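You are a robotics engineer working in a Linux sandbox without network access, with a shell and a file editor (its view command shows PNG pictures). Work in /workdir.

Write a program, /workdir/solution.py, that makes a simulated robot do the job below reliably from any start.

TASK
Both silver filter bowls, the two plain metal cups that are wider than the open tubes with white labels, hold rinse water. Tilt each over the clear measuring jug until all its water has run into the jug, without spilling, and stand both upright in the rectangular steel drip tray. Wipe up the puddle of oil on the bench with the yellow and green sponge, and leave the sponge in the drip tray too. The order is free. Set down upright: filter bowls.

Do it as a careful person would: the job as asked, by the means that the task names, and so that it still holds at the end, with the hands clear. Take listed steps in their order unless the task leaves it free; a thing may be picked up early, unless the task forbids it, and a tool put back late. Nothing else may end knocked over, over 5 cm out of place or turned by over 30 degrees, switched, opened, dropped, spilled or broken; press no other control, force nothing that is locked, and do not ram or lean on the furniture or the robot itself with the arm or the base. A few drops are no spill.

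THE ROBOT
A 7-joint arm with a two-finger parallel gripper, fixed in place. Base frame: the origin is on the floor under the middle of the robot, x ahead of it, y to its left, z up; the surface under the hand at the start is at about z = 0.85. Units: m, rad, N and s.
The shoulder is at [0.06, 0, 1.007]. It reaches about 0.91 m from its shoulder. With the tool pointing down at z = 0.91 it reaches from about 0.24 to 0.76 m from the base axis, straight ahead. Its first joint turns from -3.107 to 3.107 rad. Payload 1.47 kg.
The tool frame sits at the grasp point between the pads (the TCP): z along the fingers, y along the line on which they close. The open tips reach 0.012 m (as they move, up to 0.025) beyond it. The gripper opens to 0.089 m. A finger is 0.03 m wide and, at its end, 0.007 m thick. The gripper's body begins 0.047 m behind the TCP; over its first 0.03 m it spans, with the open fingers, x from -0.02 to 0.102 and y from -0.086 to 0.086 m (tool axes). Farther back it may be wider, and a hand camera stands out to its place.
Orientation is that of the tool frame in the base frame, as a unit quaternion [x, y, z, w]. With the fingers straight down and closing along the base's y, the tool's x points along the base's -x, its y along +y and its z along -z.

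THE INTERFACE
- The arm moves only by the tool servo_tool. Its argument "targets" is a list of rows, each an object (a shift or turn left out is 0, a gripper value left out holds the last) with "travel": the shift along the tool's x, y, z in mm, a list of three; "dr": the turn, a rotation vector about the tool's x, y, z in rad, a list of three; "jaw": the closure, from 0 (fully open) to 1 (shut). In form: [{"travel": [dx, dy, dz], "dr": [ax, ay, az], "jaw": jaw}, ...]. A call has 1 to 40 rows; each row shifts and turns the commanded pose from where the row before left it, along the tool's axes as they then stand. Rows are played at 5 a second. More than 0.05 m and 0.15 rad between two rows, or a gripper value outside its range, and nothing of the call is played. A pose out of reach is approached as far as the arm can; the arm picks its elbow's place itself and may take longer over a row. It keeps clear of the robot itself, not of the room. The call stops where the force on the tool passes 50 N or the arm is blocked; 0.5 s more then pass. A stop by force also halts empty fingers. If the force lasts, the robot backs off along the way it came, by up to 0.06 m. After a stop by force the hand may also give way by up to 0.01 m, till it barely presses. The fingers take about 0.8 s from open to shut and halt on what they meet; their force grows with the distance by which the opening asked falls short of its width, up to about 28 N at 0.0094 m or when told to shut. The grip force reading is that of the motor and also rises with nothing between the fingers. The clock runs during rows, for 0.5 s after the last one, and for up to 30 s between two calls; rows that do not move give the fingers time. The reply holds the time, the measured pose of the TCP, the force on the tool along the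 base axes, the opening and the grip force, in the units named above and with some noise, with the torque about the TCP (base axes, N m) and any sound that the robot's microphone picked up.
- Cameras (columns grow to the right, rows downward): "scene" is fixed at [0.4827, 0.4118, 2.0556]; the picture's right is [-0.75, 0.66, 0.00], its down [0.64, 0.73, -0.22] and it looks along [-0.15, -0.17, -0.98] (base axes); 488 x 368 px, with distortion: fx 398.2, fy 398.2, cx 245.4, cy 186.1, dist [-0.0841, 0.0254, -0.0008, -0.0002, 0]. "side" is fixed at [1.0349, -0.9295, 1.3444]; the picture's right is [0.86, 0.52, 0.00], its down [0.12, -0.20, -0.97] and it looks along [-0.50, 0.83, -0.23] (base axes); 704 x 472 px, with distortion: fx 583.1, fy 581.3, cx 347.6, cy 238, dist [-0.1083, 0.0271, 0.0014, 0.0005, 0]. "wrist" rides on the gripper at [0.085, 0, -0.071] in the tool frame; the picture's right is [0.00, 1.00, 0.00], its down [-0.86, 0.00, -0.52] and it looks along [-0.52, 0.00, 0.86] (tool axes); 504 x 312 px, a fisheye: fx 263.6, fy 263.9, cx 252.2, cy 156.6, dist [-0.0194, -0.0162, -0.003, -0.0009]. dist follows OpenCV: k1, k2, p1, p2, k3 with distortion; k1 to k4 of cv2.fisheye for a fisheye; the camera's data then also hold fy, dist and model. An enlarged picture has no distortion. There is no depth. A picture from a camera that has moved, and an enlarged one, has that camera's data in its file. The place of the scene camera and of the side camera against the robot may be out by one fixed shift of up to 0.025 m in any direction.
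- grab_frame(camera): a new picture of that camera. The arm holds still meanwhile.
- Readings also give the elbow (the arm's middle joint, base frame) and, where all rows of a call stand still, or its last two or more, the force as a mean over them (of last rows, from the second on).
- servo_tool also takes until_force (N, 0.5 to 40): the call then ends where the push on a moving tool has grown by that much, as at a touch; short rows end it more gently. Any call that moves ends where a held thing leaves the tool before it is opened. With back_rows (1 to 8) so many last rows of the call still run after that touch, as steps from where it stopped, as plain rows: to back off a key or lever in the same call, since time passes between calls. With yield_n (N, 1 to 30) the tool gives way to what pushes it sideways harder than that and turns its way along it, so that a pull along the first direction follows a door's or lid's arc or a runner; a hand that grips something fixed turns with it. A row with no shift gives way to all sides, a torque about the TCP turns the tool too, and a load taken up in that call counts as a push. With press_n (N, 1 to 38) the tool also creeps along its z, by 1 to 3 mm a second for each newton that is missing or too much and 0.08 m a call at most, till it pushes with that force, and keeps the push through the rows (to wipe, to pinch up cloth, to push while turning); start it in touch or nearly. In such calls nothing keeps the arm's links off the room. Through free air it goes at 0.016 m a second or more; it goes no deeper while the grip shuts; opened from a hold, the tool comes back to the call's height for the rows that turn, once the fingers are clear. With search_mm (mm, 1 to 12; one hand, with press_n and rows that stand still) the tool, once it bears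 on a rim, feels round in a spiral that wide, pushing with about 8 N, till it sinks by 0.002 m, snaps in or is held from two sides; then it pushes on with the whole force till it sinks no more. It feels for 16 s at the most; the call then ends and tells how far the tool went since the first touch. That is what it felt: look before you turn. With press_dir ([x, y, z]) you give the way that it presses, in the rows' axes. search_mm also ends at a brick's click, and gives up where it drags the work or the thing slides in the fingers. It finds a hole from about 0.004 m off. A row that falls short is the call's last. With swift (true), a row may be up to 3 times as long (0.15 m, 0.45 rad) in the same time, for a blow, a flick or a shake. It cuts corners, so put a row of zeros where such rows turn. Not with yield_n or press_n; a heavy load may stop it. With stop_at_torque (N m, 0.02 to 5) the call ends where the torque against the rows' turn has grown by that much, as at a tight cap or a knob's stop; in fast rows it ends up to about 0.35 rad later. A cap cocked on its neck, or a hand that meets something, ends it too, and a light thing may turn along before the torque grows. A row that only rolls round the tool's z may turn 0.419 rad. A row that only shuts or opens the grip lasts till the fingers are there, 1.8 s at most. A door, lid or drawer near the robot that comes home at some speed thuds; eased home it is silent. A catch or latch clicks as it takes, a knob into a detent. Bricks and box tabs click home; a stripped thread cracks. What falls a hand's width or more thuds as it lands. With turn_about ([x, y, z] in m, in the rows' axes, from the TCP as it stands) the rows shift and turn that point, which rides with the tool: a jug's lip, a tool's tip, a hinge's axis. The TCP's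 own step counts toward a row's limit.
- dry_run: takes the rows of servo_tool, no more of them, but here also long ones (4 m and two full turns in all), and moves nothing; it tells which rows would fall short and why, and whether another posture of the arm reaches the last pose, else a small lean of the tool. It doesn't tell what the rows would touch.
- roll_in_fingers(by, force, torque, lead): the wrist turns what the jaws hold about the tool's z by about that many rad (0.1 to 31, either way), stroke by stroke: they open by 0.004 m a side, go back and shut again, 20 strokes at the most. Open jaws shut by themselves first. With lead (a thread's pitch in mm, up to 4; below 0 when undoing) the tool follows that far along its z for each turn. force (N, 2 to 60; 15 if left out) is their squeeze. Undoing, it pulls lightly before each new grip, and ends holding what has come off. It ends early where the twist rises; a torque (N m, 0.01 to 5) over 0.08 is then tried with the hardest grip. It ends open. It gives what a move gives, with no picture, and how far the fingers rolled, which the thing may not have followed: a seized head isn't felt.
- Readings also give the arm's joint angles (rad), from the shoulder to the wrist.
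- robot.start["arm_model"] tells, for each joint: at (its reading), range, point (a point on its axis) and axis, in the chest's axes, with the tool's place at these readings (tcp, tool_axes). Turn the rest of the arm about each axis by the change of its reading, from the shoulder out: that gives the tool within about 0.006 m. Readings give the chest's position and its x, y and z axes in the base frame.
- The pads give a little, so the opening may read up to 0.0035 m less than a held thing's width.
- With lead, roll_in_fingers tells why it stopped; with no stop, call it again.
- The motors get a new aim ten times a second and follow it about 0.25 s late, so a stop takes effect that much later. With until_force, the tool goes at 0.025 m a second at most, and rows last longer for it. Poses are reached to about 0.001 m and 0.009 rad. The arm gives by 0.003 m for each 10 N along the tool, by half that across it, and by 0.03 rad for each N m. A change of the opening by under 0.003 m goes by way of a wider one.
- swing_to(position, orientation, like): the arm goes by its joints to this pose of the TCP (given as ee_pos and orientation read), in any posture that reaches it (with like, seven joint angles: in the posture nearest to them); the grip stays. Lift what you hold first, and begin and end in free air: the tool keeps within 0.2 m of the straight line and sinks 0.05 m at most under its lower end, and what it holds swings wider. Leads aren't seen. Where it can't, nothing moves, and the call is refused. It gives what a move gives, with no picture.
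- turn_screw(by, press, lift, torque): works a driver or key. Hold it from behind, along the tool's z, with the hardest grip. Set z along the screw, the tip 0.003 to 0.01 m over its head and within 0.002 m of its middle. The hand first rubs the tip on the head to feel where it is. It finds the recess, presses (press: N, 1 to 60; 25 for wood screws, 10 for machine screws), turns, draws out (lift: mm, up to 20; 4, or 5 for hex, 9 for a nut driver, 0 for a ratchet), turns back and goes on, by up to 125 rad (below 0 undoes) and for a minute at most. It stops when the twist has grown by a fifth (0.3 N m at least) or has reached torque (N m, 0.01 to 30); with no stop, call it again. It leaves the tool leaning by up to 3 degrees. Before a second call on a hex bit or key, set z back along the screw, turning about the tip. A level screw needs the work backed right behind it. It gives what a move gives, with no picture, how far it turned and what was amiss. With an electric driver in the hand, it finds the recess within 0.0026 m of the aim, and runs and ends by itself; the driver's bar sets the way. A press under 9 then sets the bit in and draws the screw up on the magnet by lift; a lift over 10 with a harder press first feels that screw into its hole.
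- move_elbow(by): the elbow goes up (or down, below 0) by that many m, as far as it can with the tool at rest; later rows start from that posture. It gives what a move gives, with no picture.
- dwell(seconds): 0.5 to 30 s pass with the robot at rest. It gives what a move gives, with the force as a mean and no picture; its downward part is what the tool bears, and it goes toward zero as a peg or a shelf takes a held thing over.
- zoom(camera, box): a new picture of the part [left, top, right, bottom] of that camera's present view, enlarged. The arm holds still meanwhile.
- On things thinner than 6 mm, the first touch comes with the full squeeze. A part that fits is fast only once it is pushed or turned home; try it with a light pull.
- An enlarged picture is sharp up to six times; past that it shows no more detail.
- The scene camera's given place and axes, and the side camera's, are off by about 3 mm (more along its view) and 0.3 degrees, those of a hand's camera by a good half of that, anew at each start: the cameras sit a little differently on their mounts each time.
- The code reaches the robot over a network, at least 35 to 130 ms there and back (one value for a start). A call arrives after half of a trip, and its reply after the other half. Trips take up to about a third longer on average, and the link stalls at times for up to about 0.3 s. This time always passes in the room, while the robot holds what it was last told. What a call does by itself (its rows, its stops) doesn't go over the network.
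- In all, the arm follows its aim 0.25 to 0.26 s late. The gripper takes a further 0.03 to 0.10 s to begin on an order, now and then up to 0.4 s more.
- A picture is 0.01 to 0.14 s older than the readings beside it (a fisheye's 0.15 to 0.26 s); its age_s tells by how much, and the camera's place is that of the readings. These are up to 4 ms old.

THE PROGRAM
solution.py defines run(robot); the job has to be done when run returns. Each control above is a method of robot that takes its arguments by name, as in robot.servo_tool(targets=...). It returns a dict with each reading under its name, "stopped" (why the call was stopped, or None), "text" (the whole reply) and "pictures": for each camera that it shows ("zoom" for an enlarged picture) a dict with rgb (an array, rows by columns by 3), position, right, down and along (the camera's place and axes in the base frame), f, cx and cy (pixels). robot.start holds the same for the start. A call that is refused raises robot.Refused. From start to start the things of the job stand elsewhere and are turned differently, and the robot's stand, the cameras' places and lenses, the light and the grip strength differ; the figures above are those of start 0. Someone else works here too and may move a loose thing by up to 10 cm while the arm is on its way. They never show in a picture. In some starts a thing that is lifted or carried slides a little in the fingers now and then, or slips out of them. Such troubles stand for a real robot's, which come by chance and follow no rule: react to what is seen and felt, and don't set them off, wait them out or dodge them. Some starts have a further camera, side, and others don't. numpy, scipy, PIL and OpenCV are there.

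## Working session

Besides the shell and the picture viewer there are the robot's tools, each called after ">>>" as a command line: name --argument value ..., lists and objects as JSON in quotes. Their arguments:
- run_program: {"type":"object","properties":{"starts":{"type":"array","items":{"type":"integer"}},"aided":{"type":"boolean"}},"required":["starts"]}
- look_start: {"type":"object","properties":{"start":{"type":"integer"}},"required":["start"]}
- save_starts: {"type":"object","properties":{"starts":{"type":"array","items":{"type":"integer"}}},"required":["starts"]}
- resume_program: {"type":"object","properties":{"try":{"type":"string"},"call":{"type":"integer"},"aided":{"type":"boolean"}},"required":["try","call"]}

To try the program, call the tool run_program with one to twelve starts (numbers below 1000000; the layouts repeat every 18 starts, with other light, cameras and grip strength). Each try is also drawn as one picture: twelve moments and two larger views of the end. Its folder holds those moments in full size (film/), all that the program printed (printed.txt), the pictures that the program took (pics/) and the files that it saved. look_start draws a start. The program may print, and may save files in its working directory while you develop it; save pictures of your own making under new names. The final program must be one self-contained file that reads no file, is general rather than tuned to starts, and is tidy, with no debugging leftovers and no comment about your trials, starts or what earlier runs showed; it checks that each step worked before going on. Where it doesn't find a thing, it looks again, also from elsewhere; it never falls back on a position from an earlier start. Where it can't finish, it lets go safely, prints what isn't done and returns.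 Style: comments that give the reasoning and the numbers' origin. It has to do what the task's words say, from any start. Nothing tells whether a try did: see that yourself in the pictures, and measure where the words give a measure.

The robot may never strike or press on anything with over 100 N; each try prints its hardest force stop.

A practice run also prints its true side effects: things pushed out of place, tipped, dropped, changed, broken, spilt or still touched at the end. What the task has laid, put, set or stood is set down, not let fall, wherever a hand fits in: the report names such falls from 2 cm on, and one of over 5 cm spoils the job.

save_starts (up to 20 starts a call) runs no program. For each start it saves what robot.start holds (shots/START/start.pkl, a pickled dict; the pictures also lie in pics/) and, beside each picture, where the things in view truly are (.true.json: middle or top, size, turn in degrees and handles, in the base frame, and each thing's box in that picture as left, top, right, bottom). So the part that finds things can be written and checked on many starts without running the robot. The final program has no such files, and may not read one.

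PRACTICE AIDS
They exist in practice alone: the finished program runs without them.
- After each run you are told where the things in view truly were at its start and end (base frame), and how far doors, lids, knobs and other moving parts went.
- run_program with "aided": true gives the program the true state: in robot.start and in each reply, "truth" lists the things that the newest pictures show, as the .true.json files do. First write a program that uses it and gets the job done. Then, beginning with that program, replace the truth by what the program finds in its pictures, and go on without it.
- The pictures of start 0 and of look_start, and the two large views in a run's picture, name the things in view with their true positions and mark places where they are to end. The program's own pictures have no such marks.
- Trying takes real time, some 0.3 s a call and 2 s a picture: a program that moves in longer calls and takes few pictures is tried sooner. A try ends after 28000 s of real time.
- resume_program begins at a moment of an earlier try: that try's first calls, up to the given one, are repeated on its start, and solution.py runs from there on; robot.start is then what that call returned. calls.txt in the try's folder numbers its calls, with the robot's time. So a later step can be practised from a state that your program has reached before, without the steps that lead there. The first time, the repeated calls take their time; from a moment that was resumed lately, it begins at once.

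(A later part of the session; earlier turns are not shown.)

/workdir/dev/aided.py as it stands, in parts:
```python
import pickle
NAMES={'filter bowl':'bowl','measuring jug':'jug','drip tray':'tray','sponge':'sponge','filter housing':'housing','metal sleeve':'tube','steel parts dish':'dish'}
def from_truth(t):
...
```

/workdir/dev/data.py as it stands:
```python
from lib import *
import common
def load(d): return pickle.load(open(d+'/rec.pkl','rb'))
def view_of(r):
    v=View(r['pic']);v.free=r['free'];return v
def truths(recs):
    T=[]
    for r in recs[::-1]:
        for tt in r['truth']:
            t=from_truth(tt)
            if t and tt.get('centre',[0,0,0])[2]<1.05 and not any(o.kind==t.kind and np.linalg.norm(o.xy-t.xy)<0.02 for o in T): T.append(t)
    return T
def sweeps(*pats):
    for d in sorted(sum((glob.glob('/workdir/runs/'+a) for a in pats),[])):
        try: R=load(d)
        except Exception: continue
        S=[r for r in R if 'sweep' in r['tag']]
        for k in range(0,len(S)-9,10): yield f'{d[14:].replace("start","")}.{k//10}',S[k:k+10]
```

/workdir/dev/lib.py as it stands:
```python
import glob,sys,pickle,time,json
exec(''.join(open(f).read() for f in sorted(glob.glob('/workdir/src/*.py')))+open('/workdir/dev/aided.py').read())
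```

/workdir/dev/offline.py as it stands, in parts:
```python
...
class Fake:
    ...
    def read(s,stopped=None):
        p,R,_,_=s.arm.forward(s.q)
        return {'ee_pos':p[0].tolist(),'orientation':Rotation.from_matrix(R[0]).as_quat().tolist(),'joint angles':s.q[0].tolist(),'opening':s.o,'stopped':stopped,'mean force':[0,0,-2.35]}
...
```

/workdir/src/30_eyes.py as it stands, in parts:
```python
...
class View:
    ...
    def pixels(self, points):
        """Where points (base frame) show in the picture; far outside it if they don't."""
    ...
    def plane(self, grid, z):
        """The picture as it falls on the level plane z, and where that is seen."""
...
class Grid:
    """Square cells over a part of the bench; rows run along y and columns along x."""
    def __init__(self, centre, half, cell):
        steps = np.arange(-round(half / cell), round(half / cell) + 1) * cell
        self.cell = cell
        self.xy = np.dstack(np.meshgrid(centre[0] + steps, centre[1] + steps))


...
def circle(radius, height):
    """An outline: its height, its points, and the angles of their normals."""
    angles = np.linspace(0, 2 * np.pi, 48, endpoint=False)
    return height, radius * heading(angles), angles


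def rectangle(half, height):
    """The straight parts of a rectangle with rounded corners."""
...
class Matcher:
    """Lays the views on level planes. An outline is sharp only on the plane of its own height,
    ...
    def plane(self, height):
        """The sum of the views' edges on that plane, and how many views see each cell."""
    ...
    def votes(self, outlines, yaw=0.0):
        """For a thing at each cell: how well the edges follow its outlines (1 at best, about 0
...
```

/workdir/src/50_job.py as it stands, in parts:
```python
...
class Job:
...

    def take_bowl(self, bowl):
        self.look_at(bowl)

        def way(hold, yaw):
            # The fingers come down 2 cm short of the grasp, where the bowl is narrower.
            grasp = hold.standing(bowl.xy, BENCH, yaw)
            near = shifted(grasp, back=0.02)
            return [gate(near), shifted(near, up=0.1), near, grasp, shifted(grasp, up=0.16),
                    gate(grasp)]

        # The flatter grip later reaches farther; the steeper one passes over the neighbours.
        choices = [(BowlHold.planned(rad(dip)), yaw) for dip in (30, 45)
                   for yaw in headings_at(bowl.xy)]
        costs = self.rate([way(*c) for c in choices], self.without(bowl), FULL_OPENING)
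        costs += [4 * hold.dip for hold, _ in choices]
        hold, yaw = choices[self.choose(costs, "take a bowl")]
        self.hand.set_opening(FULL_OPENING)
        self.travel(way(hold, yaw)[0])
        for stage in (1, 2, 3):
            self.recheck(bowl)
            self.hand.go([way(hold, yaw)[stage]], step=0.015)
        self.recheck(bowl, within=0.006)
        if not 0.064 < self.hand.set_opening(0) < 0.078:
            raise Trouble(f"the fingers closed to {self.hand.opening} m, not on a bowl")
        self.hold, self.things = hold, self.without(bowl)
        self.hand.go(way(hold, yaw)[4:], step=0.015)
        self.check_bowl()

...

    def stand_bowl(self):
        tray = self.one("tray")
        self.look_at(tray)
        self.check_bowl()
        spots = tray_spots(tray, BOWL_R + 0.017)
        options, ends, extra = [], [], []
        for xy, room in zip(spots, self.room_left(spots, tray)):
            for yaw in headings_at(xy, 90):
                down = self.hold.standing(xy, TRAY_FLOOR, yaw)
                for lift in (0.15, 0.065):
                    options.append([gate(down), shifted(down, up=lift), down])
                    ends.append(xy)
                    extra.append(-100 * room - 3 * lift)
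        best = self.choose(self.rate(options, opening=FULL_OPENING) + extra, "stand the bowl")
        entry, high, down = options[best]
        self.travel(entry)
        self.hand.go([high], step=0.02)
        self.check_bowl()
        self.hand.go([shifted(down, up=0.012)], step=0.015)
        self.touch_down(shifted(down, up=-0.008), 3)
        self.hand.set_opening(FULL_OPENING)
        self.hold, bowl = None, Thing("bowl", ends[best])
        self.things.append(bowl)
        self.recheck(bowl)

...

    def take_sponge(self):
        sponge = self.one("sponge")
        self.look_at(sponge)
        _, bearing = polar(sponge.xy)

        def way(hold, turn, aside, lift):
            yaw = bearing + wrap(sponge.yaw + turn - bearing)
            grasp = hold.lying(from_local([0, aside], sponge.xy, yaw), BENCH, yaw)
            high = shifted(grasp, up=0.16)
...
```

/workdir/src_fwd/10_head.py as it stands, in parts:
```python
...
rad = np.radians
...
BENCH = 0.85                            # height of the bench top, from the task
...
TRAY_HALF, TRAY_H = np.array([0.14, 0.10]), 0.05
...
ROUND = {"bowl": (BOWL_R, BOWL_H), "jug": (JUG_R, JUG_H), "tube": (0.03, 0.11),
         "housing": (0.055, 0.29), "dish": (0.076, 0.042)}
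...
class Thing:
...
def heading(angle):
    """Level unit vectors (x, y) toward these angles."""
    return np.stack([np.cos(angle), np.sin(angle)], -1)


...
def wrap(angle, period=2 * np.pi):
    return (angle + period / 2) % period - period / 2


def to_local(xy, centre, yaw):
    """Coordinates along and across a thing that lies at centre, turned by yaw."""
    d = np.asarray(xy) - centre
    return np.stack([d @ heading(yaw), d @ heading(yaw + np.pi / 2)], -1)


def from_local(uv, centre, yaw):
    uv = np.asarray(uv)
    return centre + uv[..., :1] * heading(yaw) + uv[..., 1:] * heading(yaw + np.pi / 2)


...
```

```bash
cd /workdir/dev; cat > t10.py <<'E'
from data import *
import itertools
def mk(mode):
    def edges(image,seen):
        grey=np.log(image.mean(-1)+10);g=cv2.GaussianBlur(grey,(0,0),0.7)
        if 'd' in mode: g=g-cv2.GaussianBlur(grey,(0,0),2)
        slope=cv2.Sobel(g,cv2.CV_32F,1,0)+1j*cv2.Sobel(g,cv2.CV_32F,0,1)
        faint=max(2*np.percentile(np.abs(slope[seen]),30),0.02)
        if 'f' in mode: faint*=2.5
        if 'c' in mode: return seen*slope**2/(cv2.dilate(np.abs(slope),np.ones((5,5)))**2+faint**2)
        if 'g' in mode: return seen*slope**2/(cv2.GaussianBlur(np.abs(slope)**2,(0,0),1.5)+faint**2)
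        return seen*slope**2/(np.abs(slope)**2+faint**2)
    return edges
O={'bowl':{'rim':[circle(0.035,0.122)],'rim2':[circle(0.036,0.122),circle(0.031,0.12)],'rf':[circle(0.036,0.122),circle(0.031,0.12),circle(0.034,0.004)]},
'tube':{'rim':[circle(0.026,0.11)],'rim2':[circle(0.023,0.11),circle(0.028,0.11)]},
'jug':{'3':[circle(0.058,0.142),circle(0.042,0.002),circle(0.049,0.002)],'2':[circle(0.058,0.142),circle(0.044,0.004)]},
'housing':{'rim':[circle(0.047,0.29),circle(0.054,0.29)],'3':[circle(0.047,0.29),circle(0.054,0.29),circle(0.054,0.2)]},
'dish':{'a':[circle(0.072,0.033),circle(0.064,0.005)]}}
mode=sys.argv[1];import lib;lib.edges=mk(mode);Matcher.plane.__globals__['edges']=mk(mode)
def robust(M,outl,xy):
    num=den=0
    for h,p,n in outl:
        f,c=M.plane(h);ij=np.clip(np.rint((xy+p-M.grid.xy[0,0])/M.grid.cell).astype(int),0,len(f)-1)
        num=num+(f[ij[:,1],ij[:,0]]*np.exp(-2j*n)).real;den=den+c[ij[:,1],ij[:,0]]
    v=num.reshape(12,-1).sum(1)/(den.reshape(12,-1).sum(1)+2*len(outl))
    return np.sort(v)[:6].mean()
stat={}
for name,S in list(sweeps('010_*'))[::3]+list(sweeps('016_*'))[::1][1::2]+list(sweeps('016_start54'))[:1]:
    V=[view_of(r) for r in S];T=truths(S);M=Matcher(V,Grid((0.48,0.17),0.55,0.002));G=M.grid.xy
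    for k in O:
      for on,outl in O[k].items():
        s,w=M.votes(outl);s=s*w/(w+0.5);pk=np.argwhere((s==ndimage.maximum_filter(s,15)));pk=pk[np.argsort(-s[pk[:,0],pk[:,1]])[:25]]
        st=stat.setdefault((k,on),[[],[],[],[],[]]);tt=[t for t in T if t.kind==k]
        got=set()
        for i in map(tuple,pk):
            d=[np.linalg.norm(G[i]-t.xy) for t in tt];r=robust(M,outl,G[i])
            if d and min(d)<0.02 and np.argmin(d) not in got: got.add(np.argmin(d));st[0].append(s[i]);st[1].append(r);st[4].append(min(d))
            elif (not d or min(d)>0.04) and not (k=='tube' and G[i][0]>0.75 and abs(G[i][1])<0.13): st[2].append((s[i],G[i].round(2).tolist()));st[3].append((r,G[i].round(2).tolist()))
        for _ in range(len(tt)-len(got)): st[0].append(0);st[1].append(0)
for k,(a,b,c,d,e) in stat.items():
    print(mode,*k,f'mean: true {min(a):.2f}/{np.median(a):.2f} false {max(c)[0]:.2f}{max(c)[1]} | robust: true {min(b):.2f}/{np.median(b):.2f} false {max(d)[0]:.2f}{max(d)[1]} err {np.median(e)*1000:.1f}/{max(e)*1000:.1f}')
E
export OMP_NUM_THREADS=1; (python t10.py d; python t10.py dg) > o1.txt 2>&1 & (python t10.py dc; python t10.py gf) > o2.txt 2>&1; wait; cat o1.txt o2.txt
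```

```text
d bowl rim mean: true 0.43/0.57 false 0.44[0.89, 0.02] | robust: true 0.33/0.51 false 0.37[0.89, 0.02] err 3.9/11.7
d bowl rim2 mean: true 0.44/0.55 false 0.49[0.9, 0.02] | robust: true 0.27/0.48 false 0.43[0.9, 0.02] err 4.5/8.5
d bowl rf mean: true 0.43/0.50 false 0.36[0.79, 0.04] | robust: true 0.33/0.45 false 0.25[0.79, 0.04] err 3.8/6.7
d tube rim mean: true 0.36/0.59 false 0.53[0.65, -0.25] | robust: true 0.25/0.53 false 0.45[0.61, 0.03] err 4.2/9.8
d tube rim2 mean: true 0.37/0.58 false 0.54[0.63, -0.16] | robust: true 0.25/0.49 false 0.46[0.61, 0.03] err 4.2/7.1
d jug 3 mean: true 0.35/0.46 false 0.31[0.49, 0.72] | robust: true 0.28/0.39 false 0.19[0.06, 0.0] err 2.8/7.8
d jug 2 mean: true 0.36/0.41 false 0.29[0.49, 0.72] | robust: true 0.26/0.34 false 0.18[0.06, 0.0] err 5.0/6.6
d housing rim mean: true 0.57/0.60 false 0.34[0.22, 0.27] | robust: true 0.51/0.55 false 0.16[0.25, 0.51] err 2.5/4.2
d housing 3 mean: true 0.44/0.48 false 0.22[0.9, 0.04] | robust: true 0.32/0.37 false 0.12[0.09, 0.31] err 2.0/4.5
d dish a mean: true 0.55/0.56 false 0.36[0.1, 0.06] | robust: true 0.48/0.51 false 0.20[0.6, -0.09] err 5.4/13.9
dg bowl rim mean: true 0.57/0.78 false 0.47[0.82, 0.0] | robust: true 0.11/0.60 false 0.33[0.89, 0.02] err 2.8/5.4
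dg bowl rim2 mean: true 0.58/0.70 false 0.50[0.89, 0.02] | robust: true 0.35/0.59 false 0.45[0.89, 0.02] err 3.1/6.7
dg bowl rf mean: true 0.59/0.69 false 0.43[0.83, 0.0] | robust: true 0.42/0.58 false 0.30[0.79, 0.04] err 3.1/6.7
dg tube rim mean: true 0.46/0.87 false 0.70[0.63, -0.17] | robust: true 0.23/0.70 false 0.51[0.63, -0.17] err 3.2/5.0
dg tube rim2 mean: true 0.45/0.74 false 0.60[0.63, -0.16] | robust: true 0.28/0.58 false 0.44[0.63, -0.16] err 3.2/8.5
dg jug 3 mean: true 0.45/0.60 false 0.36[0.66, -0.26] | robust: true 0.34/0.48 false 0.22[0.06, 0.35] err 1.9/6.3
dg jug 2 mean: true 0.46/0.53 false 0.35[0.73, -0.1] | robust: true 0.32/0.45 false 0.17[0.06, 0.35] err 2.7/12.8
dg housing rim mean: true 0.78/0.84 false 0.41[0.22, 0.27] | robust: true 0.56/0.74 false 0.16[0.45, 0.18] err 2.5/4.2
dg housing 3 mean: true 0.59/0.65 false 0.27[0.9, 0.04] | robust: true 0.41/0.51 false 0.12[0.1, 0.3] err 2.1/3.6
dg dish a mean: true 0.67/0.70 false 0.36[0.43, 0.07] | robust: true 0.54/0.61 false 0.20[0.53, 0.06] err 6.7/9.2
dc bowl rim mean: true 0.18/0.27 false 0.17[0.09, 0.17] | robust: true 0.04/0.21 false 0.11[0.82, 0.0] err 2.5/5.4
dc bowl rim2 mean: true 0.19/0.24 false 0.17[0.9, 0.02] | robust: true 0.12/0.19 false 0.14[0.93, -0.02] err 3.6/8.1
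dc bowl rf mean: true 0.19/0.24 false 0.15[0.83, 0.0] | robust: true 0.15/0.20 false 0.08[0.97, -0.05] err 2.9/5.4
dc tube rim mean: true 0.16/0.32 false 0.25[0.63, -0.17] | robust: true 0.07/0.27 false 0.18[0.63, -0.17] err 3.2/5.0
dc tube rim2 mean: true 0.15/0.24 false 0.20[0.63, -0.17] | robust: true 0.09/0.19 false 0.12[0.63, -0.17] err 3.2/8.5
dc jug 3 mean: true 0.16/0.22 false 0.13[0.66, -0.26] | robust: true 0.08/0.17 false 0.07[0.06, 0.0] err 1.6/6.3
dc jug 2 mean: true 0.16/0.20 false 0.13[0.73, -0.1] | robust: true 0.10/0.16 false 0.06[0.06, 0.35] err 2.3/12.8
dc housing rim mean: true 0.29/0.31 false 0.14[0.22, 0.27] | robust: true 0.22/0.27 false 0.06[0.44, 0.18] err 2.8/3.6
dc housing 3 mean: true 0.21/0.24 false 0.11[0.9, 0.04] | robust: true 0.15/0.18 false 0.04[0.65, 0.66] err 2.0/3.6
dc dish a mean: true 0.24/0.25 false 0.13[0.1, 0.06] | robust: true 0.20/0.22 false 0.07[0.53, 0.06] err 6.7/9.2
gf bowl rim mean: true 0.58/0.70 false 0.40[0.09, 0.17] | robust: true 0.10/0.54 false 0.22[0.88, 0.03] err 2.8/5.4
gf bowl rim2 mean: true 0.50/0.57 false 0.38[0.9, 0.02] | robust: true 0.29/0.45 false 0.26[0.96, -0.05] err 3.4/6.7
gf bowl rf mean: true 0.50/0.60 false 0.44[0.83, 0.0] | robust: true 0.30/0.45 false 0.19[0.55, -0.02] err 3.8/6.7
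gf tube rim mean: true 0.60/0.94 false 0.60[0.63, -0.17] | robust: true 0.48/0.80 false 0.40[0.3, 0.41] err 3.2/5.0
gf tube rim2 mean: true 0.42/0.64 false 0.49[0.3, 0.41] | robust: true 0.36/0.58 false 0.36[0.63, -0.16] err 5.0/7.1
gf jug 3 mean: true 0.35/0.50 false 0.35[0.49, 0.71] | robust: true 0.28/0.43 false 0.26[0.41, 0.22] err 2.7/6.3
gf jug 2 mean: true 0.36/0.43 false 0.31[0.73, -0.1] | robust: true 0.29/0.36 false 0.24[0.3, 0.41] err 3.1/12.8
gf housing rim mean: true 0.65/0.71 false 0.30[0.22, 0.27] | robust: true 0.57/0.63 false 0.12[0.51, 0.12] err 2.8/3.6
gf housing 3 mean: true 0.47/0.51 false 0.20[0.48, 0.72] | robust: true 0.33/0.40 false 0.11[0.86, 0.03] err 2.0/3.6
gf dish a mean: true 0.72/0.77 false 0.35[0.5, 0.72] | robust: true 0.64/0.68 false 0.14[0.6, -0.09] err 6.7/9.2
```

```bash
cd /workdir/dev; python - <<'E'
s=open('../src/30_eyes.py').read()
a=s.index('def edges(')
s=s[:a]+'''def handle():
    """The jug's handle about the jug's axis: the sides of its top bar, and its upright bar."""
    sides = np.array(list(product(np.arange(0.07, 0.095, 0.004), (-0.009, 0.009))))
    across = np.array([(0.1, y) for y in (-0.005, 0, 0.005)])
    return [(0.133, sides, np.full(len(sides), np.pi / 2))] + [
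        (height, across, np.zeros(3)) for height in (0.06, 0.12)]


# Where the things show edges: read off the hand's pictures, laid on planes and averaged.
OUTLINES = {"bowl": [circle(0.036, 0.12), circle(0.031, 0.12), circle(0.034, 0.003)],
            "jug": [circle(0.058, 0.142), circle(0.042, 0.003), circle(0.049, 0.003)],
            "tray": [rectangle((0.1385, 0.098), 0.046), rectangle((0.1335, 0.094), 0.003)],
            "housing": [circle(0.047, 0.29), circle(0.054, 0.29)],
            "dish": [circle(0.072, 0.033), circle(0.064, 0.003)],
            "tube": [circle(0.026, 0.11)]}


def edges(image, seen):
    """Edges as vectors of twice their angle, so that light to dark counts as dark to light.
    Each is measured against its surroundings: the clear jug's faint ones then count as much as
    those of steel, while grain points every way and cancels."""
    grey = np.log(image.mean(-1) + 10)
    grey = cv2.GaussianBlur(grey, (0, 0), 0.7) - cv2.GaussianBlur(grey, (0, 0), 2)  # no shadows
    slope = cv2.Sobel(grey, cv2.CV_32F, 1, 0) + 1j * cv2.Sobel(grey, cv2.CV_32F, 0, 1)
    grain = max(2 * np.percentile(np.abs(slope[seen]), 30), 0.02)
    return seen * slope ** 2 / (cv2.GaussianBlur(np.abs(slope) ** 2, (0, 0), 1.5) + grain ** 2)


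class Matcher:
    """Lays views on level planes. An outline is sharp only on the plane of its own height,
    where all the views agree on it."""

    def __init__(self, views, grid):
        self.views, self.grid, self.planes = views, grid, {}

    def plane(self, height):
        """The sum of the views' edges on that plane, and how many views see each cell."""
        if height not in self.planes:
            field = np.zeros(self.grid.xy.shape[:2], np.complex64)
            count = np.zeros(field.shape, np.float32)
            for view in self.views:
                image, seen = view.plane(self.grid, BENCH + height)
                if seen.sum() > 100:
                    field += edges(image, seen)
                    count += seen
            self.planes[height] = field, count
        return self.planes[height]

    def votes(self, outlines, yaw):
        """How well the edges follow the outlines, for a thing at each cell: about 0.7 for a
        true match and 0 by chance."""
        total = weight = 0
        along = partial(cv2.filter2D, ddepth=-1, borderType=cv2.BORDER_CONSTANT)
        for height, points, normals in outlines:
            field, count = self.plane(height)
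            offsets = np.rint(from_local(points, 0, yaw) / self.grid.cell).astype(int)
            half = np.abs(offsets).max()
            kernel = np.zeros((2 * half + 1,) * 2, np.complex64)
            kernel[half + offsets[:, 1], half + offsets[:, 0]] = np.exp(2j * (normals + yaw))
            kernel /= len(points) * len(outlines)
            total += along(field.real, kernel=kernel.real) + along(field.imag, kernel=kernel.imag)
            weight += along(count, kernel=np.abs(kernel))
        # A short arc that agrees by chance must not count as much as a whole outline.
        return total / (weight + 0.06 * len(self.views))

    def best(self, kind, allowed, yaws=(0.0,), outlines=None):
        """The best match among the allowed cells."""
        best = Thing(kind, self.grid.centre, score=-np.inf)
        for yaw in yaws:
            votes = np.where(allowed, self.votes(outlines or OUTLINES[kind], yaw), -1)
            cell = np.unravel_index(votes.argmax(), votes.shape)
            if votes[cell] > best.score:
                best = Thing(kind, self.grid.xy[cell], yaw if len(yaws) > 1 else None, votes[cell])
        return best


def locate(views, thing, within):
    """The best match for the thing within that distance of its supposed place."""
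    near = min(view.place[2] for view in views) < BENCH + 0.35      # pixels under 1 mm at a rim
    size = np.linalg.norm(TRAY_HALF) if thing.kind == "tray" else ROUND[thing.kind][0]
    grid = Grid(thing.xy, size + within + 0.01, 0.001 if near else 0.002)
    yaws = thing.yaw + rad(np.arange(-4, 5)) if thing.kind == "tray" else (0.0,)
    found = Matcher(views, grid).best(thing.kind, grid.near(thing.xy, within), yaws)
    return found if thing.kind == "tray" else replace(found, yaw=thing.yaw)


def find_handle(views, jug):
    grid = Grid(jug.xy, 0.12, 0.002)
    return Matcher(views, grid).best("jug", grid.near(jug.xy, 0.003), rad(np.arange(0, 360, 3)),
                                     handle())
'''
s=s.replace('''        self.cell = cell
        self.xy = np.dstack(np.meshgrid(centre[0] + steps, centre[1] + steps))
''','''        self.centre, self.cell = np.array(centre), cell
        self.xy = np.dstack(np.meshgrid(centre[0] + steps, centre[1] + steps))

    def near(self, xy, distance):
        return np.linalg.norm(self.xy - xy, axis=-1) < distance
''')
open('../src/30_eyes.py','w').write(s)
E
cat > t11.py <<'E'
from data import *
stat={};rng=np.random.default_rng(0)
for d in sorted(glob.glob('/workdir/runs/016_*')+glob.glob('/workdir/runs/015_start5[01]')+glob.glob('/workdir/runs/015_start4[579]')):
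    R=load(d);k=0
    for i,r in enumerate(R):
        tag=r['tag'].split('/')
        if tag[1]!='recheck': k=0;continue
        k+=1
        nxt=[x['tag'].split('/')[0] for x in R[i:] if not x['tag'].startswith('look_at')][0] if tag[0]=='look_at' else tag[0]
        kind={'take_bowl':'bowl','pour':'jug','stand_bowl':'tray' if tag[0]=='look_at' else 'bowl','take_sponge':None}.get(nxt,'tray' if r['hold'] and 'rim' not in r['hold'] else None)
        if tag[0]=='look_at' and r['hold'] and 'rim' not in r['hold']: kind='tray'
        if kind is None or (tag[0]=='pour' and '016' not in d): continue
        T=[t for t in truths(R[max(i-1,0):i+1]) if t.kind==kind]
        if not T: continue
        aim=R[i+4]['pose'][:2] if nxt=='take_bowl' and tag[0]=='look_at' else R[i+max(0,5-k)]['pose'][:2] if nxt=='take_bowl' else r['pose'][:2]
        t=min(T,key=lambda t:np.linalg.norm(t.xy-aim));V=[view_of(r)]
        f=locate(V,replace(t,xy=t.xy+rng.normal(0,0.003,2)),0.015)
        fs=[locate(V,replace(t,xy=t.xy+rng.uniform(0.03,0.1)*heading(rng.uniform(0,7))),0.015).score for _ in range(4)]
        st=stat.setdefault((tag[0],k,kind,'' if not r['hold'] else 'B' if 'rim' in r['hold'] else 'S'),[[],[],[]]);st[0].append(f.score);st[1].append(np.linalg.norm(f.xy-t.xy)*1000);st[2]+=fs
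for k,(a,e,f) in sorted(stat.items()): print(k,len(a),'true',np.percentile(a,[0,10,50]).round(2),'err',np.percentile(e,[50,90,100]).round(1),'false',np.percentile(f,[50,90,100]).round(2))
E
cat > t12.py <<'E'
from data import *
out=[];st={}
for name,S in sweeps('010_*','016_*','015_*'):
    V=[view_of(r) for r in S];T=truths(S)
    for t in T:
        if t.kind in('jug','tray'):
            f=locate(V,t,0.015);st.setdefault(t.kind,[]).append((f.score,np.linalg.norm(f.xy-t.xy)*1000,abs(np.degrees(wrap(f.yaw-t.yaw)))))
        if t.kind=='jug':
            h=find_handle(V,f);out.append(f'{np.degrees(wrap(h.yaw-t.yaw)):.0f}/{h.score:.2f}')
print(' '.join(out))
for k,v in st.items(): print(k,np.percentile(v,[0,50,100],axis=0).round(2).tolist())
E
export OMP_NUM_THREADS=1; python t11.py > o1.txt 2>&1 & python t12.py > o2.txt 2>&1; wait; cat o1.txt o2.txt
```

```text
('look_at', 1, 'bowl', '') 22 true [0.69 0.73 0.77] err [3.8 5.6 7.4] false [0.13 0.25 0.44]
('look_at', 1, 'jug', 'B') 22 true [0. 0. 0.] err [14.4 20.1 21.1] false [0.   0.39 0.79]
('look_at', 1, 'tray', 'B') 22 true [1.   1.14 1.32] err [ 4.2  9.7 12.5] false [0.48 1.09 1.38]
('look_at', 1, 'tray', 'S') 11 true [1.02 1.25 1.4 ] err [ 3.4  9.9 10.4] false [0.32 0.86 1.33]
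('pour', 1, 'jug', 'B') 12 true [0.7  0.74 0.87] err [3.2 5.1 5.2] false [0.12 0.3  0.4 ]
('stand_bowl', 1, 'bowl', '') 22 true [0.87 0.94 1.03] err [1.5 3.  3.1] false [0.21 0.36 0.57]
('take_bowl', 2, 'bowl', '') 22 true [0.68 0.69 0.87] err [3.7 6.3 6.9] false [0.12 0.26 0.43]
('take_bowl', 3, 'bowl', '') 22 true [0.75 0.78 0.85] err [2.7 4.8 5.5] false [0.15 0.23 0.52]
('take_bowl', 4, 'bowl', '') 22 true [0.65 0.67 0.73] err [2.3 4.8 5.2] false [0.18 0.28 0.41]
('take_bowl', 5, 'bowl', '') 22 true [0.78 0.79 0.87] err [3.1 4.7 5.7] false [0.19 0.36 0.66]
-3/0.69 4/0.54 0/0.71 -2/0.55 1/0.63 -2/0.55 -4/0.55 0/0.74 0/0.57 80/0.47 164/0.39 0/0.54 -2/0.35 4/0.34 4/0.33 4/0.37 6/0.53 3/0.65 3/0.50 3/0.49 -2/0.48 148/0.44 1/0.53 -2/0.44 1/0.47 0/0.73 0/0.64 6/0.79 6/0.72 6/0.74 -2/0.42 3/0.53 6/0.50 -93/0.37 -3/0.52 -80/0.50 15/0.32 -123/0.37 91/0.41 -5/0.51 -80/0.51 -80/0.46 -3/0.70 -3/0.76 -2/0.58 1/0.61 0/0.62 0/0.61 -2/0.67 -2/0.62
jug [[0.41, 0.0, 0.0], [0.55, 2.83, 0.0], [0.76, 8.49, 0.0]]
tray [[0.64, 0.0, 0.0], [0.9, 2.83, 0.0], [1.11, 6.32, 1.0]]
```

```bash
cd /workdir/dev; cat > t13.py <<'E'
from data import *
H=(0.03,0.04,0.05,0.07,0.09,0.11,0.12,0.125,0.13,0.135,0.14,0.145);acc={};D=[]
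for name,S in sweeps('010_*','016_*','015_*','009_*'):
    V=[view_of(r) for r in S];t=[t for t in truths(S) if t.kind=='jug'][0];j=locate(V,t,0.015)
    g=Grid((0,0),0.124,0.002);g.xy=from_local(g.xy,j.xy,t.yaw);M=Matcher(V,g)
    D.append((name,{h:M.plane(h) for h in H}))
    for h in H:
        f,c=M.plane(h);a=acc.setdefault(h,[0,0]);a[0]=a[0]+f+np.conj(f[::-1]);a[1]=a[1]+c+c[::-1]
pickle.dump(D,open('/tmp/handle.pkl','wb'))
row=[]
for h in H:
    f,c=acc[h];m=f/np.maximum(c,1);hsv=np.dstack([(np.angle(m)%(2*np.pi))*90/np.pi,255+0*c,np.clip(np.abs(m)*400,0,255)]).astype(np.uint8);im=cv2.resize(cv2.cvtColor(hsv,cv2.COLOR_HSV2BGR),None,fx=2,fy=2,interpolation=0);cv2.putText(im,f'{h}',(3,12),0,0.4,(255,255,255),1);row.append(im)
    a=m[60:65].real.mean(0);i=100+a[100:].argmax();b=-m[62:72,96:113].real;k=np.unravel_index(b.argmax(),b.shape)
    print(h,'tang r',(i-62)*2,round(a[i],2),'| radial y',k[0]*2,'x',(k[1]+34)*2,round(b.max(),2),(b[k[0]]*100).round().astype(int).tolist())
cv2.imwrite('m.png',np.vstack([np.hstack(row[:6]),np.hstack(row[6:])]))
E
OMP_NUM_THREADS=1 python t13.py
```

```text
0.03 tang r 88 0.47 | radial y 2 x 72 0.1 [-3, 5, 10, 9, 10, 7, -1, -6, -11, -28, -49, -44, -12, -12, -30, -44, -34]
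0.04 tang r 88 0.57 | radial y 12 x 94 0.19 [0, 2, 3, 1, 1, 0, -5, -8, -6, -19, -22, -3, 15, 19, 2, -15, -17]
0.05 tang r 88 0.52 | radial y 12 x 94 0.12 [1, 3, 4, 3, 3, 1, -5, -12, -16, -22, -27, -15, 5, 12, -7, -31, -26]
0.07 tang r 100 0.51 | radial y 0 x 72 0.18 [15, 16, 18, 16, 14, 11, 2, -14, -16, -18, -43, -35, -20, -11, -8, -32, -54]
0.09 tang r 100 0.56 | radial y 0 x 74 0.24 [14, 16, 17, 24, 18, 8, 1, -1, -1, -3, -19, -29, -16, -10, -19, -37, -63]
0.11 tang r 102 0.6 | radial y 4 x 70 0.26 [23, 26, 25, 23, 15, 8, 9, 13, 11, 5, -9, -13, -12, -15, -20, -33, -54]
0.12 tang r 102 0.79 | radial y 6 x 74 0.45 [34, 38, 42, 45, 37, 22, 15, 10, 9, 6, -2, -3, -5, -5, -22, -36, -71]
0.125 tang r 100 0.8 | radial y 4 x 74 0.5 [41, 44, 47, 50, 42, 19, 11, 5, 2, 0, -3, -7, -12, -28, -37, -48, -79]
0.13 tang r 100 0.67 | radial y 0 x 70 0.47 [45, 47, 45, 44, 36, 3, -5, -3, -6, -13, -14, -18, -29, -42, -45, -56, -66]
0.135 tang r 98 0.51 | radial y 8 x 72 0.45 [40, 44, 45, 42, 34, 18, 13, 12, 12, 17, 15, 15, 1, -15, -21, -33, -29]
0.14 tang r 98 0.33 | radial y 6 x 72 0.47 [43, 43, 47, 46, 33, 12, 6, 7, -4, -4, -3, -13, -21, -19, -25, -30, -26]
0.145 tang r 100 0.26 | radial y 2 x 68 0.45 [45, 44, 42, 36, 20, 3, -1, -1, -7, -9, -17, -22, -20, -20, -23, -25, -27]
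```

View /workdir/dev/m.png

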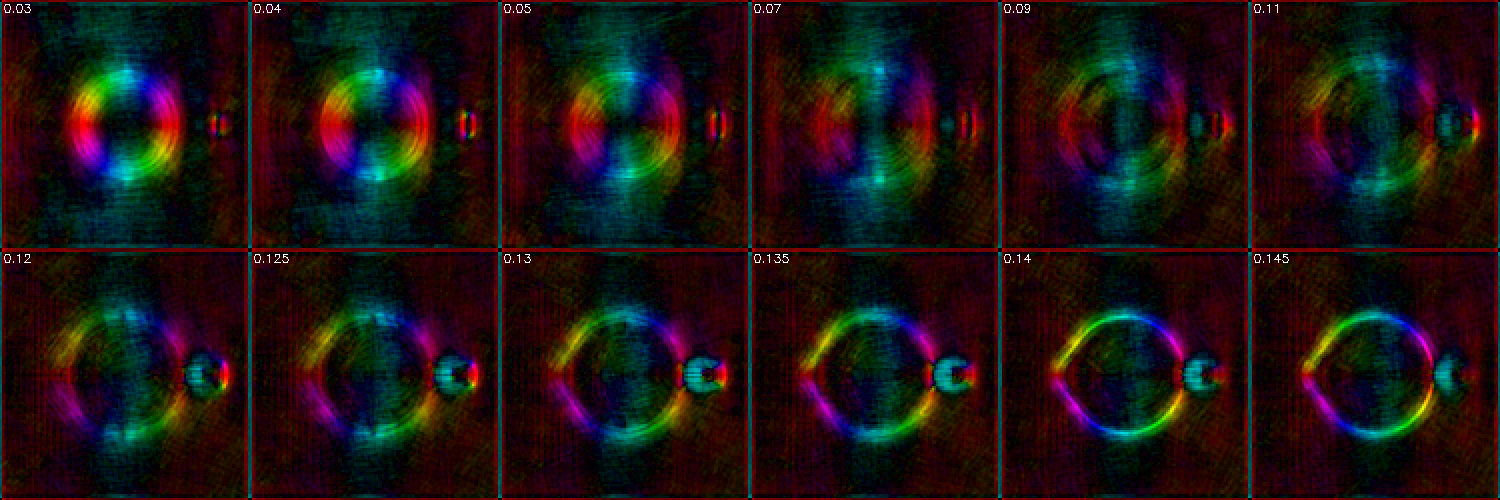

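```bash
cd /workdir/dev; python - <<'E'
s=open('../src/30_eyes.py').read()
a=s.index('def handle(');b=s.index('# Where the things show edges')
s=s[:a]+'''def handle():
    """About the jug's axis: the grain of the handle's top bar, its outer bend, its lower end,
    and the spout's two sides across from it."""
    bar = np.array(list(product((0.066, 0.07, 0.074), np.linspace(-0.008, 0.008, 5))))
    across = np.array([-0.004, 0, 0.004])
    sides = np.linspace(-0.024, 0.024, 12)
    return [(0.13, bar, np.full(len(bar), np.pi / 2)),
            (0.122, np.c_[[0.101] * 3, across], np.zeros(3)),
            (0.04, np.c_[[0.088] * 3, across], np.zeros(3)),
            (0.142, np.c_[0.62 * np.abs(sides) - 0.069, sides], -rad(32) * np.sign(sides))]


'''+s[b:]
open('../src/30_eyes.py','w').write(s)
E
cat > t14.py <<'E'
from data import *
# close-up ring fit: image-space edge agreement over (r,h) about the true bowl, per start offsets
def field(v): return edges(v.rgb,v.free>=0)
A=np.linspace(0,2*np.pi,72,endpoint=False)
def ring(v,F,c,r,h):
    P=np.c_[c+r*heading(A),np.full(len(A),h)];uv=v.pixels(P);t=v.pixels(P+1e-3*np.c_[heading(A+np.pi/2),0*A])-uv
    n=np.exp(2j*(np.arctan2(t[:,1],t[:,0])+np.pi/2));f=ndimage.map_coordinates(F,uv.T[::-1],order=1);ok=ndimage.map_coordinates(v.free,uv.T[::-1],order=0)
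    return ((f*np.conj(n)).real*ok).sum()/max(ok.sum(),30)
for d in sorted(glob.glob('/workdir/runs/016_*')+glob.glob('/workdir/runs/015_start5[01]')):
    R=load(d);out=[]
    for i,r in enumerate(R):
        if r['tag'].startswith('take_bowl/recheck') and R[i+1]['tag'].startswith('take_bowl/check'):
          for r in (R[i-2],R[i-1],R[i]):
            t=min([t for t in truths([r]) if t.kind=='bowl'],key=lambda t:np.linalg.norm(t.xy-R[i]['pose'][:2]));v=view_of(r)
            f=locate([v],t,0.015);out.append(np.round(1000*to_local(f.xy,t.xy,r['pose'][3]),1).tolist())
          last=(v,t,r)
    print(d[-7:],out)
    v,t,r=last;F=field(v)
    if d[-2:] in('52','54','56'):
      print('    ',' '.join(f'{x:4.1f}' for x in np.arange(28,40,0.5)))
      for h in (0.108,0.111,0.114,0.117,0.12,0.123):
        print(h,' '.join(f'{100*max(ring(v,F,from_local([a,b],t.xy,r["pose"][3]),x/1000,BENCH+h) for a in np.arange(-5,5.1,0.7)/1000 for b in np.arange(-3,3.1,0.6)/1000):4.0f}' for x in np.arange(28,40,0.5)))
cv2.imwrite('m.png',cv2.resize(v.rgb[:,100:400,::-1],None,fx=3,fy=3,interpolation=cv2.INTER_CUBIC))
E
export OMP_NUM_THREADS=1; python t14.py > o1.txt 2>&1 & python t12.py > o2.txt 2>&1; wait; cat o1.txt o2.txt
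```

```text
[ WARN:0@23.137] global loadsave.cpp:1063 imwrite_ Unsupported depth image for selected encoder is fallbacked to CV_8U.
start50 [[-1.4, -0.3], [-1.4, -0.3], [0.0, 0.0], [3.0, -1.1], [-0.5, -2.2], [3.0, -1.1]]
start51 [[-3.0, -3.0], [-1.0, -2.0], [-1.0, -2.0], [0.4, 1.4], [-1.8, 1.3], [2.1, 4.5]]
start52 [[2.8, 0.3], [-0.6, -0.8], [2.0, 1.0], [2.6, 1.6], [0.5, -0.9], [3.1, 0.7]]
     28.0 28.5 29.0 29.5 30.0 30.5 31.0 31.5 32.0 32.5 33.0 33.5 34.0 34.5 35.0 35.5 36.0 36.5 37.0 37.5 38.0 38.5 39.0 39.5
0.108   52   57   64   69   70   84  103  105   96   94  107   99  118  112   98   98  101  106  105  129  164  102  130  118
0.111   64   69   69   75   95   97  101  104  104  123  106  112  100   96  101  109  108  129  130  118  119  113  116  131
0.114   71   81  110   92  100  113   97  148  107  109   99   91  112   99  121  146  100  129  114  112  121  127   99   91
0.117  121   86   92  113   92  140  119   95  102  100  114  107  122  131  129  115  126  120  126  116   89   92   98   95
0.12   94  119   96  115  115  101   97  111  100  114  125  104  129  110  115  137  124   91   87   98   81   75   74   77
0.123   92  108  108  102   93  112  109  122  132  135  113  113  120  114  100   87   84   84   75   72   81   61   57   51
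start53 [[3.6, -2.0], [-0.5, -1.9], [2.8, -4.9], [3.1, 0.5], [4.9, -0.8], [2.2, 0.1]]
start54 [[3.9, 0.9], [2.7, 1.7], [-2.2, 0.5], [4.8, 1.5], [1.6, 1.5], [-2.2, 0.4]]
     28.0 28.5 29.0 29.5 30.0 30.5 31.0 31.5 32.0 32.5 33.0 33.5 34.0 34.5 35.0 35.5 36.0 36.5 37.0 37.5 38.0 38.5 39.0 39.5
0.108   34   41   40   47   54   55   63   68   82   91  115   95   91  102  120  110  152  121  104  107  100   99   93   92
0.111   46   49   52   62   64   69   78   93  145   92   95  106  101  119  132  107  107  105   97  103   95  104  103  135
0.114   53   61   64   69   81   89  117   89  113  120   91  138  126  110  108   98  102   97   96  129  169  125  124  118
0.117   64   68   81   96  127   90  103   99  101  152  113  107  101  105   99  111  116  145  136  115  115  119  118  119
0.12   77  109   94   94  105   96  121  127  104   96   99  102  102  112  129  140  112  117  115  113  138  112  107   90
0.123   87  108   95   98  161  119   95   98  100   96  106  131  178  116  115  123  116  127  126  116  101  100   90   88
start55 [[1.5, 3.3], [3.5, 3.6], [-1.0, -0.2], [3.6, 3.5], [0.1, 5.7], [3.6, 3.5]]
start56 [[3.2, 0.1], [1.6, -1.5], [-4.1, -0.4], [-2.0, -0.1], [4.0, 1.1], [1.8, 4.1]]
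     28.0 28.5 29.0 29.5 30.0 30.5 31.0 31.5 32.0 32.5 33.0 33.5 34.0 34.5 35.0 35.5 36.0 36.5 37.0 37.5 38.0 38.5 39.0 39.5
0.108   38   40   44   46   55   63   65   67   75  116   86   84   94   87   85  114   91  104   99   95   90   95  114  130
0.111   44   49   54   64   63   68   79  105   84   90   92   84  102  101  109   95   90   95  102  108  117  136  134  121
0.114   60   67   63   70   82  113   84   91   95   96  131   99   93   89  103  101  119  119  123  156  102  128  123  115
0.117   64   62   75  117   88   90   92   89  119   96  103  101   90  103  108  117  152  112  128  124  114  125  120  108
0.12   86   96   76   93   85   93  102  112   94   94   97  118  120  145  116  119  122  117  116  124  129  108   97   90
0.123   80   97   94  130   97   92   87   87  100  102  129  142  107  118  122  116  122  118  106  103   86   78   81   74
start57 [[4.1, -0.3], [1.9, 2.5], [5.1, -0.6], [2.2, 0.6], [1.3, -1.5], [2.8, -0.2]]
0/0.71 -2/0.63 0/0.68 1/0.63 -2/0.78 -2/0.51 -1/0.48 -3/0.75 -3/0.65 80/0.37 5/0.28 3/0.78 1/0.55 1/0.55 1/0.53 1/0.49 3/0.67 -3/0.63 3/0.66 -3/0.60 -5/0.41 -110/0.49 -2/0.47 -5/0.41 -2/0.46 0/0.78 0/0.70 -3/0.97 3/0.90 -3/1.00 1/0.59 93/0.66 96/0.71 90/0.48 93/0.61 -80/0.41 -54/0.32 -54/0.38 -2/0.56 -2/0.57 -80/0.43 -80/0.35 0/0.66 0/0.61 4/0.55 4/0.59 -3/0.76 -3/0.81 4/0.61 -2/0.54
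jug [[0.41, 0.0, 0.0], [0.55, 2.83, 0.0], [0.76, 8.49, 0.0]]
tray [[0.64, 0.0, 0.0], [0.9, 2.83, 0.0], [1.11, 6.32, 1.0]]
```

View /workdir/dev/m.png

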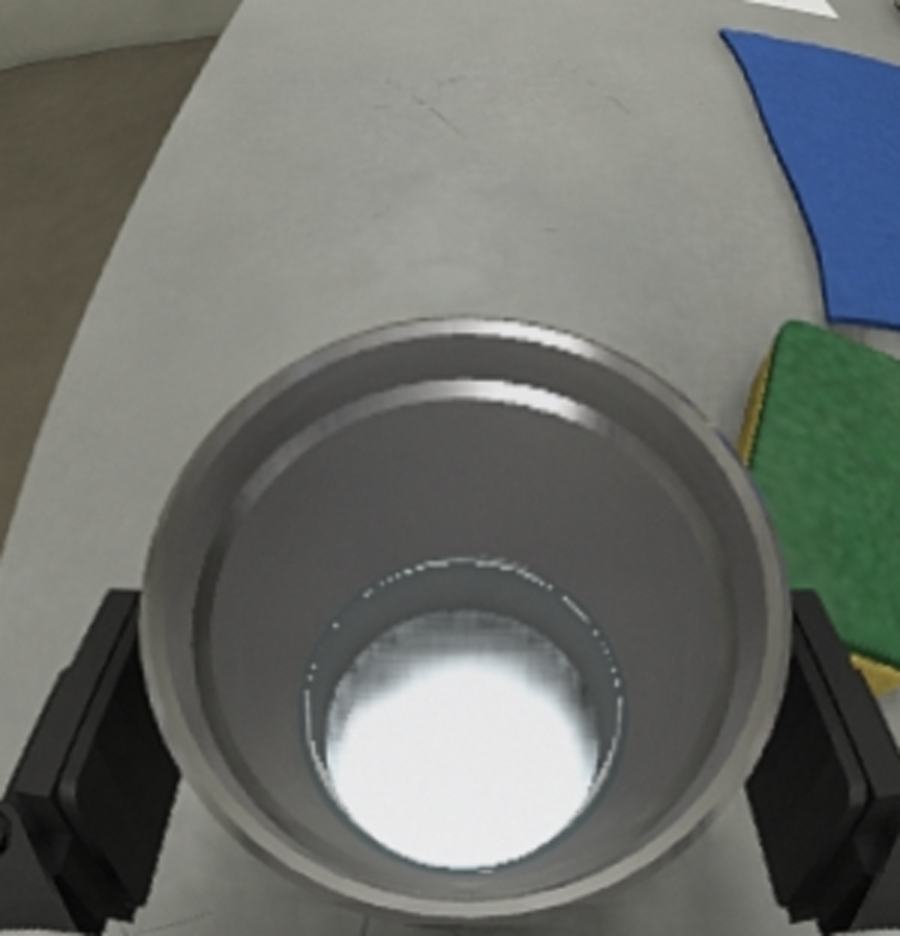

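```bash
cd /workdir/dev; cat > t15.py <<'E'
from data import *
row=[]
for name,S in sweeps('010_*','016_*','015_*','009_*'):
    V=[view_of(r) for r in S];t=[t for t in truths(S) if t.kind=='jug'][0];f=locate(V,t,0.015);h=find_handle(V,f)
    if abs(wrap(h.yaw-t.yaw))>0.3 and name[-1] in '0':
        M=Matcher(V,Grid(f.xy,0.124,0.002));F,c=M.plane(0.13)
        v=min(V,key=lambda v:np.linalg.norm(v.place[:2]-f.xy)+(1-v.plane(M.grid,BENCH+0.13)[1].mean()));im=cv2.resize(v.plane(M.grid,BENCH+0.13)[0][:,:,::-1].astype(np.uint8),None,fx=2,fy=2)
        a=cv2.resize(cv2.cvtColor(np.clip(np.abs(F)/(c+0.5)*300,0,255).astype(np.uint8),8),None,fx=2,fy=2)
        for I in(im,a):
            for y,col in((t.yaw,(0,255,0)),(h.yaw,(0,0,255))): cv2.circle(I,tuple((125+118*heading(y)).astype(int).tolist()),3,col,-1)
        cv2.putText(im,f'{name} n{c[62,62]:.0f} {h.score:.2f}',(3,12),0,0.45,(0,255,255),1);row.append(np.vstack([im,a]))
cv2.imwrite('m.png',np.hstack(row[:7]));print(len(row))
E
cat > t16.py <<'E'
from data import *
A=np.linspace(0,2*np.pi,72,endpoint=False)
def rings(v,F,C,r,h):
    # C (...,3) centre of rim
    P=C[...,None,:]+np.c_[r*heading(A),np.full(len(A),h)];uv=v.pixels(P);t=np.roll(uv,1,-2)-np.roll(uv,-1,-2)
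    t=t[...,0]+1j*t[...,1];ij=np.moveaxis(uv,-1,0)[::-1];f=ndimage.map_coordinates(F,ij,order=1)
    return -(f*np.conj(t)**2/np.abs(t)**2).real.mean(-1)
D=[]
for d in sorted(glob.glob('/workdir/runs/016_*')+glob.glob('/workdir/runs/015_start5[013]')+glob.glob('/workdir/runs/015_start4[579]')):
    R=load(d)
    for i,r in enumerate(R):
        if r['tag'].startswith('take_bowl/recheck') and R[i+1]['tag'].startswith('take_bowl/check') or r['tag'].startswith('stand_bowl/recheck'):
            tt=min([t for t in r['truth'] if t['name']=='filter bowl'],key=lambda t:np.linalg.norm(t['centre']-r['pose'][:3]));v=view_of(r)
            D.append((d[-2:],v,edges(v.rgb,v.free>=0),np.array(tt['centre'])+[0,0,0.06],r['pose'][3]))
s=np.arange(-5,5.1,0.7)/1000;G=np.stack(np.meshgrid(s,s,np.arange(-7,7.1,0.7)/1000),-1).reshape(-1,3)
model=[(0.037,0),(0.035,0)]
for it in range(2):
    acc=0;off=[]
    for n,v,F,c,yaw in D:
        sc=sum(rings(v,F,c+G,r,h) for r,h in model);b=c+G[sc.argmax()];off.append((n,*np.round(1000*to_local(b[:2],c[:2],yaw),1),round(1000*(b[2]-c[2]),1),round(sc.max()/len(model),2)))
        rs=np.arange(30,38.1,0.33)/1000;hs=np.r_[1,0,-1,-8,-9,-10,-11,-12,-13,-14,-15,-110,-113,-115,-117,-119]/1000
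        acc=acc+np.array([[rings(v,F,b,r,h) for r in rs] for h in hs])/len(D)
    if it==0: 
        i,j=np.unravel_index(acc[3:11].argmax(),acc[3:11].shape);k,l=np.unravel_index(acc[11:].argmax(),acc[11:].shape);model=[(0.037,0),(rs[np.argmax(acc[1,:18])],0),(rs[j],hs[3+i]),(rs[l],hs[11+k])];print(model)
print('    ',' '.join(f'{1000*r:4.1f}' for r in rs))
for h,a in zip(hs,acc): print(f'{1000*h:4.0f}',' '.join(f'{100*x:4.0f}' for x in a))
print(' | '.join(' '.join(map(str,o)) for o in off))
E
export OMP_NUM_THREADS=1; python t16.py > o1.txt 2>&1 & python t15.py > o2.txt 2>&1; wait; cat o1.txt o2.txt | sed -E 's/np.float[0-9]*\(([-0-9.]*)\)/\1/g'
```

```text
[(0.037, 0), (0.034949999999999974, 0), (0.03527999999999997, -0.011), (0.03329999999999998, -0.119)]
     30.0 30.3 30.7 31.0 31.3 31.6 32.0 32.3 32.6 33.0 33.3 33.6 34.0 34.3 34.6 34.9 35.3 35.6 35.9 36.3 36.6 36.9 37.3 37.6 37.9
   1   41   43   45   42   39   41   47   56   62   62   60   71   97  113  102   76   52   43   52   70   87   89   78   82   80
   0   46   43   46   48   45   42   42   43   43   50   61   66   62   71  109  136  105   47   27   35   61   96   90   69   79
  -1   56   52   49   50   50   48   47   46   42   36   37   48   66   73   64   79  126  124   73   36   31   55   80   81   74
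  -8   65   66   60   55   51   47   43   47   62   77   85   83   72   66   74   79   61   45   44   42   40   40   42   47   53
  -9   42   55   69   74   70   61   50   45   49   49   50   71   92   90   79   77   71   64   61   49   39   37   40   44   46
 -10   39   39   44   59   80   88   78   60   51   48   38   34   46   74  106  114   83   55   66   70   56   42   39   41   44
 -11   27   37   42   43   48   69   95  100   83   60   39   31   31   31   47  100  137   99   59   60   67   60   50   45   44
 -12   16   21   30   43   50   47   52   82  117  114   67   34   29   30   28   37   84  121  110   81   62   58   59   59   55
 -13   13   14   16   23   39   55   56   46   65  115  125   80   43   32   29   29   45   71   91  100   94   77   60   55   59
 -14   14   13   12   13   19   34   52   59   55   68   96  105   90   64   41   32   36   50   63   73   79   85   86   76   62
 -15   14   14   13   12   13   19   31   45   56   69   79   75   78   86   78   59   45   46   51   58   63   64   68   79   85
-110   57   64   68   68   67   67   70   76   80   82   82   81   79   74   68   58   50   45   43   41   40   37   35   33   32
-113   45   50   57   63   69   73   76   79   81   82   78   73   70   71   75   77   72   62   50   41   36   36   37   38   38
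-115   47   48   48   52   58   68   78   85   88   87   80   72   66   66   70   75   77   73   63   52   42   37   35   36   37
-117   50   53   51   48   48   53   65   81   93   97   90   77   65   61   65   71   75   74   69   62   54   46   39   36   35
-119   46   53   56   54   50   47   50   63   81   96  101   92   76   62   57   63   71   74   72   66   60   54   49   44   39
45 2.9 0.3 -2.8 1.19 | 45 3.1 1.6 -2.8 1.26 | 45 2.6 1.1 -2.8 1.08 | 45 4.1 1.5 -2.8 1.25 | 47 -1.9 1.2 -1.4 1.0 | 47 -0.3 0.5 -2.1 1.28 | 47 -1.6 0.2 -1.4 1.01 | 47 -1.6 0.7 -1.4 1.36 | 49 -0.0 0.6 -3.5 1.15 | 49 1.2 0.4 -3.5 1.62 | 49 -0.5 -1.3 -3.5 1.06 | 49 1.7 -1.1 -3.5 1.37 | 50 1.8 -1.3 -5.6 0.95 | 50 1.0 -1.3 -5.6 1.49 | 50 1.1 -0.7 -5.6 1.02 | 50 2.0 -0.7 -5.6 1.21 | 51 -0.6 -1.3 0.7 1.01 | 51 -1.3 0.9 0.7 1.5 | 51 -1.3 0.8 0.7 0.97 | 51 -0.9 0.3 0.7 1.51 | 53 1.0 -2.1 0.0 1.0 | 53 -0.8 -1.3 1.4 0.9 | 53 0.4 -0.5 0.0 0.95 | 53 0.6 -0.6 0.0 1.37 | 52 0.9 1.0 -4.9 0.96 | 52 0.1 0.6 -4.9 1.2 | 52 1.2 0.9 -4.9 1.03 | 52 1.6 1.2 -5.6 1.42 | 53 1.1 -1.8 0.0 0.98 | 53 -0.8 -1.3 0.0 1.39 | 53 1.0 -0.2 0.0 0.95 | 53 -0.2 -1.5 0.0 1.32 | 54 1.4 0.5 0.7 1.11 | 54 0.7 -0.3 0.7 1.34 | 54 1.4 0.5 0.7 1.11 | 54 0.6 -0.5 1.4 1.34 | 55 0.3 3.0 -0.7 0.83 | 55 1.7 1.3 -0.7 1.18 | 55 1.5 2.6 -0.7 1.18 | 55 2.1 1.1 -0.7 1.42 | 56 0.4 -0.7 -0.7 1.04 | 56 -0.1 -0.0 -0.7 1.54 | 56 0.1 0.8 -0.7 0.96 | 56 -0.1 -0.0 -0.7 1.19 | 57 2.9 -0.3 -3.5 1.24 | 57 2.8 -0.7 -3.5 1.32 | 57 1.5 -0.4 -3.5 0.99 | 57 2.8 -1.4 -3.5 1.34
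4
```

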